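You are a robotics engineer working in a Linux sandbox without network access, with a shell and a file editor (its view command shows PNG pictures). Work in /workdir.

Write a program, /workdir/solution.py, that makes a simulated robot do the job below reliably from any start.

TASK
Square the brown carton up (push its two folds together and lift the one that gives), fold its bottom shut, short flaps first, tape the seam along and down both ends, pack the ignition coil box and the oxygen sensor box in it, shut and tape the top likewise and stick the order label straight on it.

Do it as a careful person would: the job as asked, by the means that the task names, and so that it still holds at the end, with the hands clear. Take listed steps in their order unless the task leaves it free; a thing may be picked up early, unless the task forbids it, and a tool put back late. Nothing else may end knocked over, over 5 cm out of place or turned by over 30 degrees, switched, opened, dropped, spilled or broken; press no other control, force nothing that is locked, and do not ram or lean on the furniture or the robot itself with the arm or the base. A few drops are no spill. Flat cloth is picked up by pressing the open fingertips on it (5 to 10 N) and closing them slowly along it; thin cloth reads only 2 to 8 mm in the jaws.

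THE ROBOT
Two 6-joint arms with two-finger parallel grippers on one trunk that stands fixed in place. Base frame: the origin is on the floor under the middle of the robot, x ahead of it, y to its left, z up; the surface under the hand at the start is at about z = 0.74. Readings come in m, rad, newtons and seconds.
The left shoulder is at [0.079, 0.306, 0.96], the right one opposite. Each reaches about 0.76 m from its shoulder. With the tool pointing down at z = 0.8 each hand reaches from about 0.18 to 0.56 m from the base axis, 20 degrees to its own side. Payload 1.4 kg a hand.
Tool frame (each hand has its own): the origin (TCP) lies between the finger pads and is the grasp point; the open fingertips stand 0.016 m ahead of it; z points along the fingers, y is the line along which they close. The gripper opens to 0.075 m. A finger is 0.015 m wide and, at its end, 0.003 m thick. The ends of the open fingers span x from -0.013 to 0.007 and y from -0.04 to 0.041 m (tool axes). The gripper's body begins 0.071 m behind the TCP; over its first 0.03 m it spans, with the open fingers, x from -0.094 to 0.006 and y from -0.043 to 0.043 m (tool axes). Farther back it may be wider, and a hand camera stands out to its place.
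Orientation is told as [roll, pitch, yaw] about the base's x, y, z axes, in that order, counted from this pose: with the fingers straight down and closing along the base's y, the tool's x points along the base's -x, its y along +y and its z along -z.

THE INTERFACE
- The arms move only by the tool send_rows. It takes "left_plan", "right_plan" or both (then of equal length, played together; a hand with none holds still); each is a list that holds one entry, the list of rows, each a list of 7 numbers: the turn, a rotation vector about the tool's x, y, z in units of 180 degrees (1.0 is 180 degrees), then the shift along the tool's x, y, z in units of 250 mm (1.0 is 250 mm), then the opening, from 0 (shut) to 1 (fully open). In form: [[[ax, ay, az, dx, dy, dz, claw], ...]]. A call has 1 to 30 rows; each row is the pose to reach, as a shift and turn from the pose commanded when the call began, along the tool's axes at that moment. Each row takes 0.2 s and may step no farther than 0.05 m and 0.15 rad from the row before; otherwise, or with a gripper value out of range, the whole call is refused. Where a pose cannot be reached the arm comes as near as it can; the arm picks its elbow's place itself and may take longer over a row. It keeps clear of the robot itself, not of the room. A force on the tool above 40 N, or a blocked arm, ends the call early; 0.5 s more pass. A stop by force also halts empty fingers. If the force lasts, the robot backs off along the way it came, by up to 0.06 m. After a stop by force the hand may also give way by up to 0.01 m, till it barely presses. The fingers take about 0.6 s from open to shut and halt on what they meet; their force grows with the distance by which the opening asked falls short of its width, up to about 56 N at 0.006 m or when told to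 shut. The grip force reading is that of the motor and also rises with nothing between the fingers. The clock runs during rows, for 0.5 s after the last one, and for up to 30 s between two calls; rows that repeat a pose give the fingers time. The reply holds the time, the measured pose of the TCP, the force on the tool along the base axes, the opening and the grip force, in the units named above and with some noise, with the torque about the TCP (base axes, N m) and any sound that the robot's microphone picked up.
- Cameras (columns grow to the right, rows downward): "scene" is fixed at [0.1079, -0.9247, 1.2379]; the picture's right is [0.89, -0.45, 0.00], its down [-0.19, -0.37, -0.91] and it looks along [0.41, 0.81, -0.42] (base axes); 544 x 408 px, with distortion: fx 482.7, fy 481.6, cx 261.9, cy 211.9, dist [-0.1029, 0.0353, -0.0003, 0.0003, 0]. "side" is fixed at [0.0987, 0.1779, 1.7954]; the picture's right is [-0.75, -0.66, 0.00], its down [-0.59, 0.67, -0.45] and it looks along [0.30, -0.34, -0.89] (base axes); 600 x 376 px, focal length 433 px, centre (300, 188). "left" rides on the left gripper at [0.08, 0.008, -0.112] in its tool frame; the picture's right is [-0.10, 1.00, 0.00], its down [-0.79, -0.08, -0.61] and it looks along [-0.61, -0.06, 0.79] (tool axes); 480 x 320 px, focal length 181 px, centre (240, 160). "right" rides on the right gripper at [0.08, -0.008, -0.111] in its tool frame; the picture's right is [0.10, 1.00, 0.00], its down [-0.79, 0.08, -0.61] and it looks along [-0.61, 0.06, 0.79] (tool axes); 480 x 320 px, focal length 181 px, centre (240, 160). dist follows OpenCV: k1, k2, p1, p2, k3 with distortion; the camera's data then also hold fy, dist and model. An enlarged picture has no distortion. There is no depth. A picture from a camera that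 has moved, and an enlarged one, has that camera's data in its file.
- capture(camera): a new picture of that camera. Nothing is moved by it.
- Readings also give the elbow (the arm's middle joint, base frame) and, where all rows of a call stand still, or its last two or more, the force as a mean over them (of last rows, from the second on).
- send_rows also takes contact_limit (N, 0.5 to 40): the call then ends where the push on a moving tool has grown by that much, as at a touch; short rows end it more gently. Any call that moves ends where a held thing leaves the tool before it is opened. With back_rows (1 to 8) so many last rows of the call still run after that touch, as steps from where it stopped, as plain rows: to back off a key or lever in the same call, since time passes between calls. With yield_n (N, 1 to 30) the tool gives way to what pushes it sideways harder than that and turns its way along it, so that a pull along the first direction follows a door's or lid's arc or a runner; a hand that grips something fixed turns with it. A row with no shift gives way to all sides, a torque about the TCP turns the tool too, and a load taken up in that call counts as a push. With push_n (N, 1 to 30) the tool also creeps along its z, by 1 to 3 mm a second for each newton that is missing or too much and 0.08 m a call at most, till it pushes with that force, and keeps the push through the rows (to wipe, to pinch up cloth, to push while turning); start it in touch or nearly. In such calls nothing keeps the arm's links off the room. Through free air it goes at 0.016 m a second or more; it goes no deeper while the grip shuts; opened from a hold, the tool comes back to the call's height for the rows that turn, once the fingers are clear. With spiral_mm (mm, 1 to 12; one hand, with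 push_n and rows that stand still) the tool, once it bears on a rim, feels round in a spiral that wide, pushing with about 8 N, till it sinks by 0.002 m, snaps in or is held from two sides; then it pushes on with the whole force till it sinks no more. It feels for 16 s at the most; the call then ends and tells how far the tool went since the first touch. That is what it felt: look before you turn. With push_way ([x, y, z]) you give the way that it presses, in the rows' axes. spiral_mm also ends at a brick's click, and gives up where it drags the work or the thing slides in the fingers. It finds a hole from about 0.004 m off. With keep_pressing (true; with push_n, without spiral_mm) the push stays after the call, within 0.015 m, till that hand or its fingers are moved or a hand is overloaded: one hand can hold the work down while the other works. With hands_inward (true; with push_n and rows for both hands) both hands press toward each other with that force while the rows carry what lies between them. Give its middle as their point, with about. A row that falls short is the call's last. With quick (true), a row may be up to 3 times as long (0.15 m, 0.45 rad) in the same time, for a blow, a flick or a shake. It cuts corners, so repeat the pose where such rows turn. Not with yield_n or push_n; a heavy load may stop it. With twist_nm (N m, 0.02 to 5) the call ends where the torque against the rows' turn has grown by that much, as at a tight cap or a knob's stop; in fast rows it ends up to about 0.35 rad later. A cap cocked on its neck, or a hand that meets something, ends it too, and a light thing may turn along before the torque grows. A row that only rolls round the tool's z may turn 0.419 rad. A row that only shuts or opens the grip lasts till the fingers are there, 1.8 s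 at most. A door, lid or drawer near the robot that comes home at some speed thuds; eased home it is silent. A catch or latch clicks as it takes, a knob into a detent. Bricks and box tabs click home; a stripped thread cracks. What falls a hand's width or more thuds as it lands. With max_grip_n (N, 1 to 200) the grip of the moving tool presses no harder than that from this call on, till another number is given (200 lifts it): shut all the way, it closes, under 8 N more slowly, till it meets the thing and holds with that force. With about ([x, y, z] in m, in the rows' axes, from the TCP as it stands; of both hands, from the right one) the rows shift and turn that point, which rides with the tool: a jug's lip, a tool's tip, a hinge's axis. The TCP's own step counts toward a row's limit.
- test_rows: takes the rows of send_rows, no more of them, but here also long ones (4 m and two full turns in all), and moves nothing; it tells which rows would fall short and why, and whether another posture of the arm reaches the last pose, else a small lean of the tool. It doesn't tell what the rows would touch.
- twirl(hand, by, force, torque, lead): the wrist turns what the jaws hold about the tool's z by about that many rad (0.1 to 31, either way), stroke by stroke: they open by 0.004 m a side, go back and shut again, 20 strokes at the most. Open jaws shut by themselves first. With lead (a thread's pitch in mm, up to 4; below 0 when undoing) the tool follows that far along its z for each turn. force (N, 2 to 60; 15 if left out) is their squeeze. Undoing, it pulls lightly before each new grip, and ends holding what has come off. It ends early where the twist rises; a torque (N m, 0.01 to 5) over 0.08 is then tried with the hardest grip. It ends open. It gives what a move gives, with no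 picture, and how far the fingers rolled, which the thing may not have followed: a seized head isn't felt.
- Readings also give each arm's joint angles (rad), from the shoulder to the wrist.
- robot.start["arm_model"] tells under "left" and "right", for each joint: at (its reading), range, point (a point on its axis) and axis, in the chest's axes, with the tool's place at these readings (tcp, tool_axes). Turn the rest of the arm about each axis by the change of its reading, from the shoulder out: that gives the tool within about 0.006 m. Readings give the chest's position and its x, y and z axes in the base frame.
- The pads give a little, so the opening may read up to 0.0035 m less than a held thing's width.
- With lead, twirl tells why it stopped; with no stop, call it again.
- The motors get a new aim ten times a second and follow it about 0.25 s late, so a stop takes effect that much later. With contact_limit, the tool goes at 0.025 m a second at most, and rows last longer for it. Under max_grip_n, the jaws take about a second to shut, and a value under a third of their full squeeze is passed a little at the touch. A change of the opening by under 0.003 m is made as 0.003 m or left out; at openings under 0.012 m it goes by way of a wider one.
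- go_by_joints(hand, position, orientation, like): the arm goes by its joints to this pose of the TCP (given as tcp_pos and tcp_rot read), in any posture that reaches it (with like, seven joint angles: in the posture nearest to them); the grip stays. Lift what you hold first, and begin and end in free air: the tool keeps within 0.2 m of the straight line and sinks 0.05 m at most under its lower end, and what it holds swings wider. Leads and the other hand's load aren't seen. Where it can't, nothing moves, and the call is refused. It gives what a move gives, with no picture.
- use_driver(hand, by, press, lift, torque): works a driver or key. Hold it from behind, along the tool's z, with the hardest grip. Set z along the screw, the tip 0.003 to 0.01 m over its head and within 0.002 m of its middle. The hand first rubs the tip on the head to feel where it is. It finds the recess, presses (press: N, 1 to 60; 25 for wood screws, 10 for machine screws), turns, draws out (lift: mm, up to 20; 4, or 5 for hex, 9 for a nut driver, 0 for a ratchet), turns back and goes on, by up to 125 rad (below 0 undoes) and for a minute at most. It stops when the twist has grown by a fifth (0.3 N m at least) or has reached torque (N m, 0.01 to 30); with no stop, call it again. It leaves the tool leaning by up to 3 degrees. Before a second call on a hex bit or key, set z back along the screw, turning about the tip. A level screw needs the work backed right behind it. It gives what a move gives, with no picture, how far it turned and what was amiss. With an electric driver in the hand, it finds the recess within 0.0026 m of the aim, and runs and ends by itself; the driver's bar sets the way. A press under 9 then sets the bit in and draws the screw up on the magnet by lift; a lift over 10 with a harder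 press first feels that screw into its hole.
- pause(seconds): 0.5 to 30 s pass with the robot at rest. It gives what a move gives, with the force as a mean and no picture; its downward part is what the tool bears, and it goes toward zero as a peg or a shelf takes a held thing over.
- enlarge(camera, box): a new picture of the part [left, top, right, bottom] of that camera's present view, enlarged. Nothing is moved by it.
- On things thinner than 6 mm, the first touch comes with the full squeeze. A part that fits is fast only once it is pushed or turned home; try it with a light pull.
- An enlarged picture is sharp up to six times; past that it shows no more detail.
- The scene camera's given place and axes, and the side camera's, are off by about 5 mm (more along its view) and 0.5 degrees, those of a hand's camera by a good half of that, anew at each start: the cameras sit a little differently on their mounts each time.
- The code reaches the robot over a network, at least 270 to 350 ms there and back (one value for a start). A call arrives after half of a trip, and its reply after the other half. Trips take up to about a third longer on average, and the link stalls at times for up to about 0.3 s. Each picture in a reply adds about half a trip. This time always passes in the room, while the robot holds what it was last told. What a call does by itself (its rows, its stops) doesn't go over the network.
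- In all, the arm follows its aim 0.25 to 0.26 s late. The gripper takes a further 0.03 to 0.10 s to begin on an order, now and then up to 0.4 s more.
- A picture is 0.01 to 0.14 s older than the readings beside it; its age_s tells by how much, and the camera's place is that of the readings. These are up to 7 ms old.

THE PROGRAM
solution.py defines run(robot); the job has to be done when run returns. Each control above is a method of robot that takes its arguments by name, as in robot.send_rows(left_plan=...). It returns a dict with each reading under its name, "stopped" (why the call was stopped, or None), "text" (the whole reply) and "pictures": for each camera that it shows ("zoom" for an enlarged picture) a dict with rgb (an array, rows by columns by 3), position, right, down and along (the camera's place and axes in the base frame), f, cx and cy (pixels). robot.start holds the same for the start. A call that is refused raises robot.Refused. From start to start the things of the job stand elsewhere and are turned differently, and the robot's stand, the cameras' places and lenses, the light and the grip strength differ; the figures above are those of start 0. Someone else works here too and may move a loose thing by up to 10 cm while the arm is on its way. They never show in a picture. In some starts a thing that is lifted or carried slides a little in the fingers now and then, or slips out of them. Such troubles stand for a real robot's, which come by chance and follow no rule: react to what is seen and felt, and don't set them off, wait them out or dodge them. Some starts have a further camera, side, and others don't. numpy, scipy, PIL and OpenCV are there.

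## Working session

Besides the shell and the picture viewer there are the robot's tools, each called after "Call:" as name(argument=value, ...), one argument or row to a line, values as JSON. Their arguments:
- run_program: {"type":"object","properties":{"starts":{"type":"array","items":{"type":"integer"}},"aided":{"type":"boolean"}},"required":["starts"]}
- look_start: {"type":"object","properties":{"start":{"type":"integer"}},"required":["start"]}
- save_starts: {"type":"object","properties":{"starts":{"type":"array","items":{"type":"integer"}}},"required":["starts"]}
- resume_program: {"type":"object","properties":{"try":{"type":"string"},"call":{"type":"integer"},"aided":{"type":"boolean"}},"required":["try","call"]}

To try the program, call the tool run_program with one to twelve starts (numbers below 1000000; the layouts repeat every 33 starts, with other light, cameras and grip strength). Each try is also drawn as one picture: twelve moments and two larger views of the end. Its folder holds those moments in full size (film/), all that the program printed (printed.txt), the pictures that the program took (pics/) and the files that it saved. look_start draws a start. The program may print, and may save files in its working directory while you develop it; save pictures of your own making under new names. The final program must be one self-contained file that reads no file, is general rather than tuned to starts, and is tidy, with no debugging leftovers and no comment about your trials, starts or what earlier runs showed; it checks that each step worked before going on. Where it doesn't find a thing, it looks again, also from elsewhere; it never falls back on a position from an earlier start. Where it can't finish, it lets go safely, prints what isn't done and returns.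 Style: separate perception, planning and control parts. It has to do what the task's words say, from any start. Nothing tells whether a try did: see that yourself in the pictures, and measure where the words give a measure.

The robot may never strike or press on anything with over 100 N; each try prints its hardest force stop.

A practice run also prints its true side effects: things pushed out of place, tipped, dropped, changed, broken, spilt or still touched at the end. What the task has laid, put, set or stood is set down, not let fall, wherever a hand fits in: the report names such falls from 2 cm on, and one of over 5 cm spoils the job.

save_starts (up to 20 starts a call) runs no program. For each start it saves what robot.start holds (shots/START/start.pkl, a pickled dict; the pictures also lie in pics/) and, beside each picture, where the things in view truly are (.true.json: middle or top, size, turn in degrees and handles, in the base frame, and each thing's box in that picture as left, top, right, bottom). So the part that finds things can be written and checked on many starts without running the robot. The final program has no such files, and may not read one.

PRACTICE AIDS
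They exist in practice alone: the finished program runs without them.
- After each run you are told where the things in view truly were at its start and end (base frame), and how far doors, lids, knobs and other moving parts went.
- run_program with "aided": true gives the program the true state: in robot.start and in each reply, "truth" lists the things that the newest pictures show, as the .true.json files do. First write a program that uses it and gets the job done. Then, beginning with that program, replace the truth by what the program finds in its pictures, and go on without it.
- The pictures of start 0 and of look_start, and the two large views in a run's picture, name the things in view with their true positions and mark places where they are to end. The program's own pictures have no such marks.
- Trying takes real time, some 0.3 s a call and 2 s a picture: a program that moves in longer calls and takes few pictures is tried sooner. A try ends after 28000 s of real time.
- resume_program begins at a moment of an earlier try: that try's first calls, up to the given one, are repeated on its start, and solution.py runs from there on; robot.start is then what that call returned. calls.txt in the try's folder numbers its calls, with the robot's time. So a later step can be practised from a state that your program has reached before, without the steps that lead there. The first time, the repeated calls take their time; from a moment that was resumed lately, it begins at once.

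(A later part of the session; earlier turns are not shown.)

View /workdir/view/a.png

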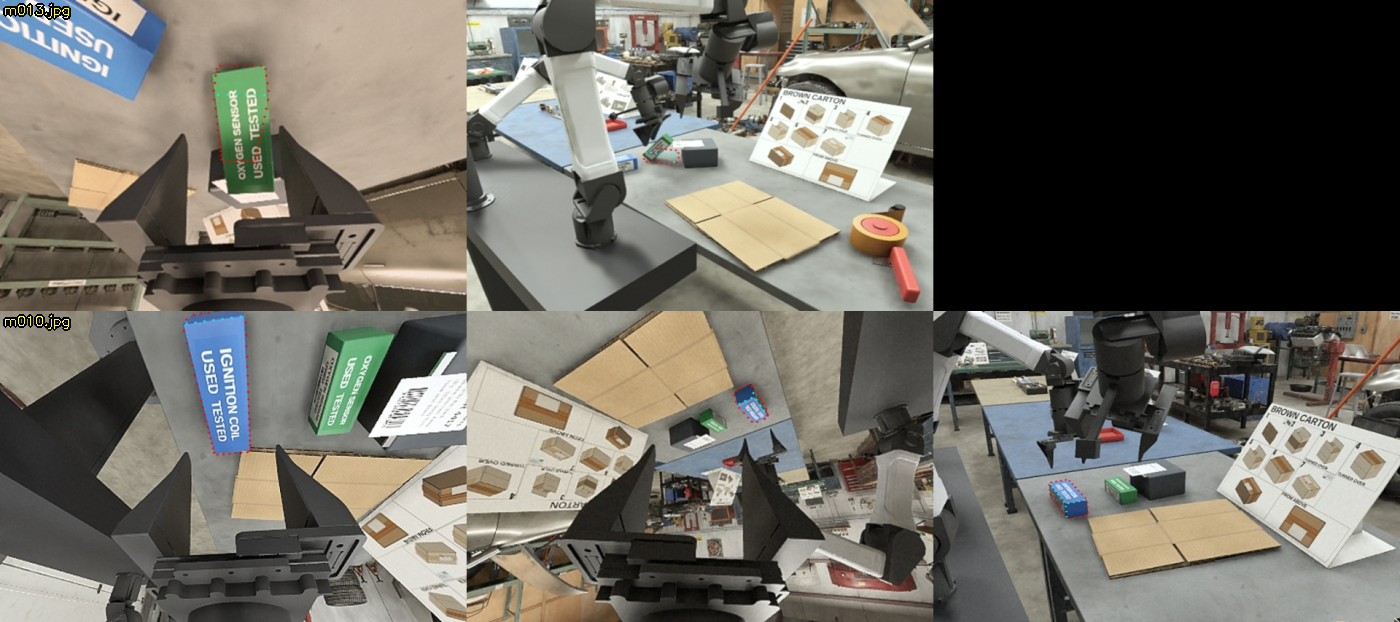

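```bash
cd /workdir; wc -l src/*.py exp/dev.py; cat src/a_geom.py src/b_things.py
```

```text
   165 src/a_geom.py
   237 src/b_things.py
   508 src/c_vision.py
   180 src/d_plan.py
   158 src/d_strokes.py
   147 src/e_control.py
   461 src/f_job.py
   135 exp/dev.py
  1991 total
import contextlib
import itertools
import math

import numpy as np
import cv2
from scipy.spatial.transform import Rotation
from scipy.linalg import block_diag
from scipy.spatial.distance import cdist

DOWN = np.diag([-1.0, 1.0, -1.0])
X, Y, Z = np.eye(3)
rad = math.radians


def vec(*a):
    return np.array(a, float)


def unit(v):
    v = np.asarray(v, float)
    return v / np.linalg.norm(v)


def rot(axis, angle):
    return Rotation.from_rotvec(unit(axis) * angle).as_matrix()


def rotvec(R):
    return Rotation.from_matrix(R).as_rotvec()


def from_rotvec(v):
    return Rotation.from_rotvec(v).as_matrix()


def wrap(a, period=2 * math.pi):
    return (a + period / 2) % period - period / 2


def pose(R, p):
    T = np.eye(4)
    T[:3, :3] = R
    T[:3, 3] = p
    return T


def inv(T):
    return pose(T[:3, :3].T, -T[:3, :3].T @ T[:3, 3])


def apply(T, P):
    return np.asarray(P, float) @ T[:3, :3].T + T[:3, 3]


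def shifted(T, d):
    return pose(T[:3, :3], T[:3, 3] + np.asarray(d, float))


def blend(A, B, s):
    R = A[:3, :3] @ from_rotvec(s * rotvec(A[:3, :3].T @ B[:3, :3]))
    return pose(R, A[:3, 3] * (1 - s) + B[:3, 3] * s)


def gap(A, B):
    return (np.linalg.norm(A[:3, 3] - B[:3, 3]),
            np.linalg.norm(rotvec(A[:3, :3].T @ B[:3, :3])))


def near(A, B, shift, degrees):
    return np.all(np.less(gap(A, B), (shift, rad(degrees))))


def tool_axes(z, x_hint):
    """Tool orientation with the fingers along z and the camera's side towards x_hint."""
    z = unit(z)
    x = unit(np.asarray(x_hint, float) - z * np.dot(x_hint, z))
    return np.column_stack([x, np.cross(z, x), z])


def from_rpy(rpy):
    return Rotation.from_euler('xyz', rpy).as_matrix() @ DOWN


def to_rpy(R):
    return Rotation.from_matrix(R @ DOWN.T).as_euler('xyz')


class Kinematics:
    """Closed-form kinematics of one arm; its measures come from the robot's own arm model."""
    USED = [0, 1, 3, 4, 5, 6]

    def __init__(self, model, chest):
        at = np.array(model['at'])[self.USED]
        point = np.array(model['point'])[self.USED] + chest
        self.range = np.array(model['range'])[self.USED]
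        self.mirror = float(np.sign(model['axis'][0][2]))
        self.base = vec(point[0][0], point[0][1], point[1][2])
        self.offset = np.linalg.norm((point[1] - point[0])[:2])
        self.upper = np.linalg.norm(point[2] - point[1])
        self.fore = np.linalg.norm(point[3] - point[2])
        plane = rot(Z, self.mirror * at[0])
        fore = plane.T @ (point[3] - point[2])
        self.fore_angle = math.atan2(fore[0], fore[2]) - at[1] - at[2]
        self.range[2, 0] = 0.2 - self.fore_angle
        pitch = at[1] + at[2] + at[3]
        link = plane @ vec(math.sin(pitch), 0, math.cos(pitch))
        self.link = float(np.dot(point[4] - point[3], link))
        centre = point[3] + link * self.link
        self.tool = np.array(model['tool_axes']) @ (np.array(model['tcp']) + chest - centre)

    def chain(self, q):
        """Shoulder, elbow, wrist and wrist centre, the tool's axes and the TCP, for one posture or many."""
        q = np.asarray(q)
        yaw, pitch = self.mirror * q[..., 0], q[..., 1:4].sum(-1)
        out = np.stack([np.cos(yaw), np.sin(yaw), 0 * yaw], -1)
        points = [self.base + out * self.offset]
        for length, a in ((self.upper, q[..., 1]), (self.fore, q[..., 1] + q[..., 2] + self.fore_angle), (self.link, pitch)):
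            points.append(points[-1] + length * (out * np.sin(a)[..., None] + Z * np.cos(a)[..., None]))
        wrist = Rotation.from_euler('ZYX', np.stack([yaw, pitch - math.pi, self.mirror * (math.pi / 2 - q[..., 4])], -1))
        R = wrist.as_matrix() @ DOWN @ Rotation.from_rotvec(self.mirror * q[..., 5:6] * Z).as_matrix()
        return points, R, points[-1] + R @ self.tool

    def fk(self, q):
        return pose(*self.chain(q)[1:])

    def ik(self, T):
        """Joint angles for a tool pose, and their least distance from a limit (below 0: out of reach)."""
        R = T[:3, :3]
        w = T[:3, 3] - R @ self.tool - self.base
        yaw = math.atan2(w[1], w[0])
        c, s = math.cos(yaw), math.sin(yaw)
        M = np.array([[c, s, 0], [-s, c, 0], [0, 0, 1]]) @ R
        zx, zy, zz = M[:, 2]
        bend = math.asin(max(-1, min(1, zy)))
        pitch = math.atan2(zx, zz) % (2 * math.pi)
        x0 = vec(math.cos(pitch), 0, -math.sin(pitch))
        roll = math.atan2(-np.dot(x0, M[:, 1]), np.dot(x0, M[:, 0]))
        r = math.hypot(w[0], w[1]) - self.offset - self.link * math.sin(pitch)
        h = w[2] - self.link * math.cos(pitch)
        d = math.hypot(r, h)
        cosine = (d * d - self.upper ** 2 - self.fore ** 2) / (2 * self.upper * self.fore)
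        elbow = math.acos(max(-1, min(1, cosine)))
        shoulder = math.atan2(r, h) - math.atan2(self.fore * math.sin(elbow), self.upper + self.fore * math.cos(elbow))
        q = vec(self.mirror * yaw, shoulder, elbow - self.fore_angle, 0, math.pi / 2 - self.mirror * bend, self.mirror * roll)
        q[3] = wrap(pitch - q[1] - q[2])
        return q, self.margins(q).min() - max(0, cosine - 1)

    def margins(self, q):
        return np.minimum(q - self.range[:, 0], self.range[:, 1] - q)

    def jacobian(self, q, at=None):
        """Rows: the shift of a point on the tool (else the TCP) and the tool's turn, for a small turn of each joint."""
        points, R, tcp = self.chain(q)
        plane = rot(Z, self.mirror * q[0])
        bend_axis = -self.mirror * plane @ rot(Y, q[1] + q[2] + q[3] - math.pi) @ X
        axes = np.array([self.mirror * Z, plane[:, 1], plane[:, 1], plane[:, 1], bend_axis, self.mirror * R[:, 2]])
        return np.hstack([np.cross(axes, (tcp if at is None else at) - [self.base, *points, points[3]]), axes]).T

    def weight(self, q):
        """The torque of the arm's own weight at each joint."""
        (shoulder, elbow, wrist, centre), R, tcp = self.chain(q)
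        middles = np.array([(shoulder + elbow) / 2, (elbow + wrist) / 2, (wrist + centre) / 2, centre, tcp + R @ (-0.035, 0, -0.09)])
        forces = np.outer((1.4, 1.0, 0.45, 0.4, 0.7), -9.81 * Z)
        return np.tril(np.hstack([forces, np.cross(middles - tcp, forces)]) @ self.jacobian(q), 1).sum(0)


TABLE = 0.74


def flat_pose(x, y, yaw, z=TABLE):
    return pose(rot(Z, yaw), (x, y, z))


def yaw_of(T):
    return math.atan2(T[1, 0], T[0, 0])


class Prism:
    """A convex part of one colour: an outline in x and y, between two heights."""

    def __init__(self, outline, low, high, colour):
        ring, n = np.array(outline, float), len(outline)
        self.colour = colour
        self.corners = np.vstack([np.c_[ring, np.full(n, z)] for z in (low, high)])
        side = np.roll(ring, -1, 0) - ring
        normals = np.c_[side[:, 1], -side[:, 0], np.zeros(n)] / np.linalg.norm(side, axis=1)[:, None]
        self.normals = np.vstack([normals, -Z, Z])
        self.offsets = np.r_[(normals[:, :2] * ring).sum(1), -low, high]
        self.edges = [e for i in range(n) for e in ((i, (i + 1) % n, i, n), (n + i, n + (i + 1) % n, i, n + 1), (i, n + i, (i - 1) % n, i))]

    def hit(self, origin, rays):
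        """The distance at which each ray enters the part, and the normal there."""
        slope = rays @ self.normals.T
        with np.errstate(divide='ignore', invalid='ignore'):
            t = (self.offsets - self.normals @ origin) / slope
        near = np.where(slope < 0, t, -np.inf)
        enter, leave = near.max(1), np.where(slope >= 0, t, np.inf).min(1)
        return np.where((enter < leave) & (enter > 0), enter, np.inf), self.normals[near.argmax(1)]


def slab(x, y, z, colour):
    return Prism([(x[0], y[0]), (x[1], y[0]), (x[1], y[1]), (x[0], y[1])], *z, colour)


def disc(centre, radius, z, colour):
    a = np.arange(20) * math.pi / 10
    return Prism(np.c_[np.cos(a), np.sin(a)] * radius * 1.008 + centre[:2], *z, colour)


def both(a):
    return -a, a


class Block:
    """A box that the arms have to keep clear of."""

    def __init__(self, T, low, high):
        low, high = vec(*low), vec(*high)
        self.T, self.half = pose(T[:3, :3], apply(T, (low + high) / 2)), (high - low) / 2

    def distance(self, P):
        d = np.abs((P - self.T[:3, 3]) @ self.T[:3, :3]) - self.half
        return np.linalg.norm(np.maximum(d, 0), axis=-1) + np.minimum(d.max(-1), 0)


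TRUNK_PARTS = [slab((-0.3, 0.17), both(0.43), (0.79, 0.856), 'dark'), slab((-0.09, -0.01), both(0.04), (0, 1.6), 'dark')]
TRUNK = [Block(np.eye(4), part.corners.min(0), part.corners.max(0)) for part in TRUNK_PARTS]


class Thing:
    """Parts at a place on the table; the state begins with x, y and yaw."""
    yaws, play, home = range(-75, 76, 15), (), None

    def __init__(self, name, parts, state=(0, 0, 0)):
        self.name, self.parts, self.state = name, parts, vec(*state)

    def poses(self, state):
        return [flat_pose(*state)] * len(self.parts)

    def spread(self, shift, turn):
        return [shift, shift, turn]

    @property
    def frame(self):
        return flat_pose(*self.state[:3])

    def put(self, T):
        self.state = np.r_[T[:2, 3], yaw_of(T), self.state[3:]]

    def note_home(self):
        self.home = self.state if self.home is None else self.home

    def corners(self):
        return [apply(T, part.corners) for T, part in zip(self.poses(self.state), self.parts)]

    def part_blocks(self):
        return [Block(T, part.corners.min(0), part.corners.max(0)) for T, part in zip(self.poses(self.state), self.parts)]

    def blocks(self):
        P = apply(inv(self.frame), np.vstack(self.corners()))
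        return [Block(self.frame, P.min(0) * (1, 1, 0), P.max(0))]


class Item(Thing):
    LEAN = 10
    yaws = range(-90, 90, 15)

    def __init__(self, name, size, colour, weight):
        super().__init__(name, [slab(both(size[0] / 2), both(size[1] / 2), (0, size[2]), colour)])
        self.size, self.width, self.weight, self.squeeze = size, size[1], weight, 25
        self.middle, self.handle = vec(0, 0, size[2] / 2), vec(0, 0, size[2] - 0.006)
        self.ends = [vec(x, 0, size[2]) for x in both(size[0] / 2 - 0.008)]
        self.balls = np.array([(x, 0, size[2] / 2, 0.62 * size[1]) for x in np.linspace(*both(size[0] / 2 - 0.018), 5)])


class Gun(Thing):
    """The tape gun, lying on its side with the nose along x."""
    ROLL, ROLLER = vec(0.035, 0.0075, 0.029), vec(0.1415, -0.0505, 0.029)
    width, weight, squeeze = 0.022, 4.7, 200
    middle, handle, ends = vec(0.02, 0, 0.029), vec(-0.055, -0.0125, 0.029), [vec(-0.135, -0.0125, 0.044)]
    balls = np.array([(*ROLL, 0.06), (0.1, -0.02, 0.029, 0.04), (0.138, -0.045, 0.029, 0.033)]
                     + [(x, -0.0125, 0.029, 0.023) for x in (-0.06, -0.1, -0.14)])

    def __init__(self):
        super().__init__('tape gun', [disc(self.ROLL, 0.038, (0.003, 0.055), 'red'), disc(self.ROLL, 0.055, (0.005, 0.053), 'brown'),
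                                      slab((-0.1535, -0.02), (-0.0235, -0.0015), (0.012, 0.046), 'red')])


class Feeder(Thing):
    """The label, whose near end juts out, and the feeder on which it lies."""
    HEIGHT, blocks = 0.075, Thing.part_blocks

    def __init__(self):
        super().__init__('order label', [label_part(self.HEIGHT), slab((-0.018, 0.092), both(0.06), (0, self.HEIGHT - 0.001), 'dark')])


def label_part(height):
    return slab(both(0.05), both(0.032), (height, height + 0.0004), 'white')


class Leaflet(Thing):
    """A sheet that leans back from the middle of its lower edge."""
    LEAN = pose(rot(Y, rad(30)), 0)
    yaws = range(-30, 31, 10)

    def __init__(self):
        super().__init__('leaflet', [slab((0, 0.001), both(0.21), (0, 0.305), 'white')])

    def poses(self, state):
        return [flat_pose(*state) @ self.LEAN]

    def blocks(self):
        return [Block(self.frame @ self.LEAN, (0, -0.21, 0), (0.1, 0.21, 0.305))]


class Lifted(Thing):
    """A thing near a pose in space; the state is its shift and turn from there, about one of its points."""

    def __init__(self, thing, T, about):
        super().__init__(thing.name, thing.parts, [0] * 6)
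        self.T, self.about = T, pose(np.eye(3), about)

    def poses(self, state):
        return [self.T @ self.about @ pose(from_rotvec(state[3:]), state[:3]) @ inv(self.about)] * len(self.parts)


LENGTH, WIDTH, HEIGHT, FLAP, BOARD = 0.21, 0.15, 0.101, 0.075, 0.0035
FRONT, RIGHT, BACK, LEFT = range(4)


def panels(opening, first, second):
    """Poses of the four walls and of the flaps at both ends, about the middle of the tube, whose axis is z.

    The long walls run along y. In a wall's frame y points outward; in a flap's frame z runs from its crease.
    """
    across = vec(math.sin(opening), -math.cos(opening), 0) * WIDTH / 2
    folds = [-across + Y * LENGTH / 2, -across - Y * LENGTH / 2, across - Y * LENGTH / 2, across + Y * LENGTH / 2]
    walls, flaps = [], [[], []]
    for i in range(4):
        along = unit(folds[i] - folds[(i + 1) % 4])
        out = np.cross(Z, along)
        walls.append(pose(np.column_stack([along, out, Z]), (folds[i] + folds[(i + 1) % 4]) / 2 + out * BOARD / 2))
        for end, sign, angles in ((0, 1, first), (1, -1, second)):
            c, s = math.cos(angles[i]), math.sin(angles[i])
            hinge = np.array([[sign, 0, 0], [0, c, -s], [0, sign * s, sign * c]])
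            flaps[end].append(walls[i] @ pose(hinge, Z * sign * (HEIGHT / 2 - BOARD * (i % 2))))
    return walls + flaps[0] + flaps[1]


class Carton(Thing):
    """State: x, y, yaw, the tube's opening angle, and the angles of the front, right, back and left flap at work."""
    LYING, BOTTOM_UP, UPRIGHT = range(3)
    LOOSE = 0.2
    yaws = range(-75, 91, 15)

    def __init__(self):
        spans = [LENGTH / 2, WIDTH / 2] * 2
        walls = [slab(both(w), both(BOARD / 2), both(HEIGHT / 2 - BOARD * (i % 2)), 'brown') for i, w in enumerate(spans)]
        flaps = [slab(both(w - 0.003), both(BOARD / 2), (0, FLAP), 'brown') for w in spans]
        super().__init__('carton', walls + flaps * 2, (0, 0, 0, rad(2), 0, 0, 0, 0))
        self.stance, self.former = self.LYING, None

    def expect(self, stance, place):
        self.former = self.stance, self.state
        self.put(place)
        self.stance, self.state[4:] = stance, 0

    def body(self, state):
        """The frame of the tube; the flaps at work are at its +z end."""
        if self.stance == self.LYING:
            middle = vec(0, -WIDTH / 2 * (math.cos(state[3]) - 1), BOARD + WIDTH / 2 * math.sin(state[3]))
            return flat_pose(*state[:3]) @ pose(np.column_stack([Z, Y, -X]), middle)
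        return flat_pose(*state[:3], TABLE + HEIGHT / 2 + (FLAP if self.stance == self.BOTTOM_UP else BOARD / 2))

    def poses(self, state):
        body = self.body(state)
        return [body @ T for T in panels(state[3], state[4:], [math.pi / 2 * (self.stance == self.UPRIGHT)] * 4)]

    def spread(self, shift, turn, opening=0.0, flaps=(0, 0, 0, 0)):
        return [shift, shift, turn, opening, *flaps]

    @property
    def play(self):
        """How far the opening and the flaps may have changed unseen."""
        return (0.1, [0] * 4) if self.stance == self.LYING else (0.1, [self.LOOSE] * 4)

    @property
    def opening(self):
        return math.degrees(self.state[3])

    @property
    def flaps(self):
        return np.degrees(self.state[4:])

    @property
    def top(self):
        return self.body(self.state) @ pose(np.eye(3), Z * HEIGHT / 2)

    def crease(self, side):
        """The frame at the middle of a flap's crease, with x pointing into the tube."""
        return self.poses(self.state)[side] @ pose(rot(Z, -math.pi / 2), Z * (HEIGHT / 2 - BOARD * (side % 2)))
```

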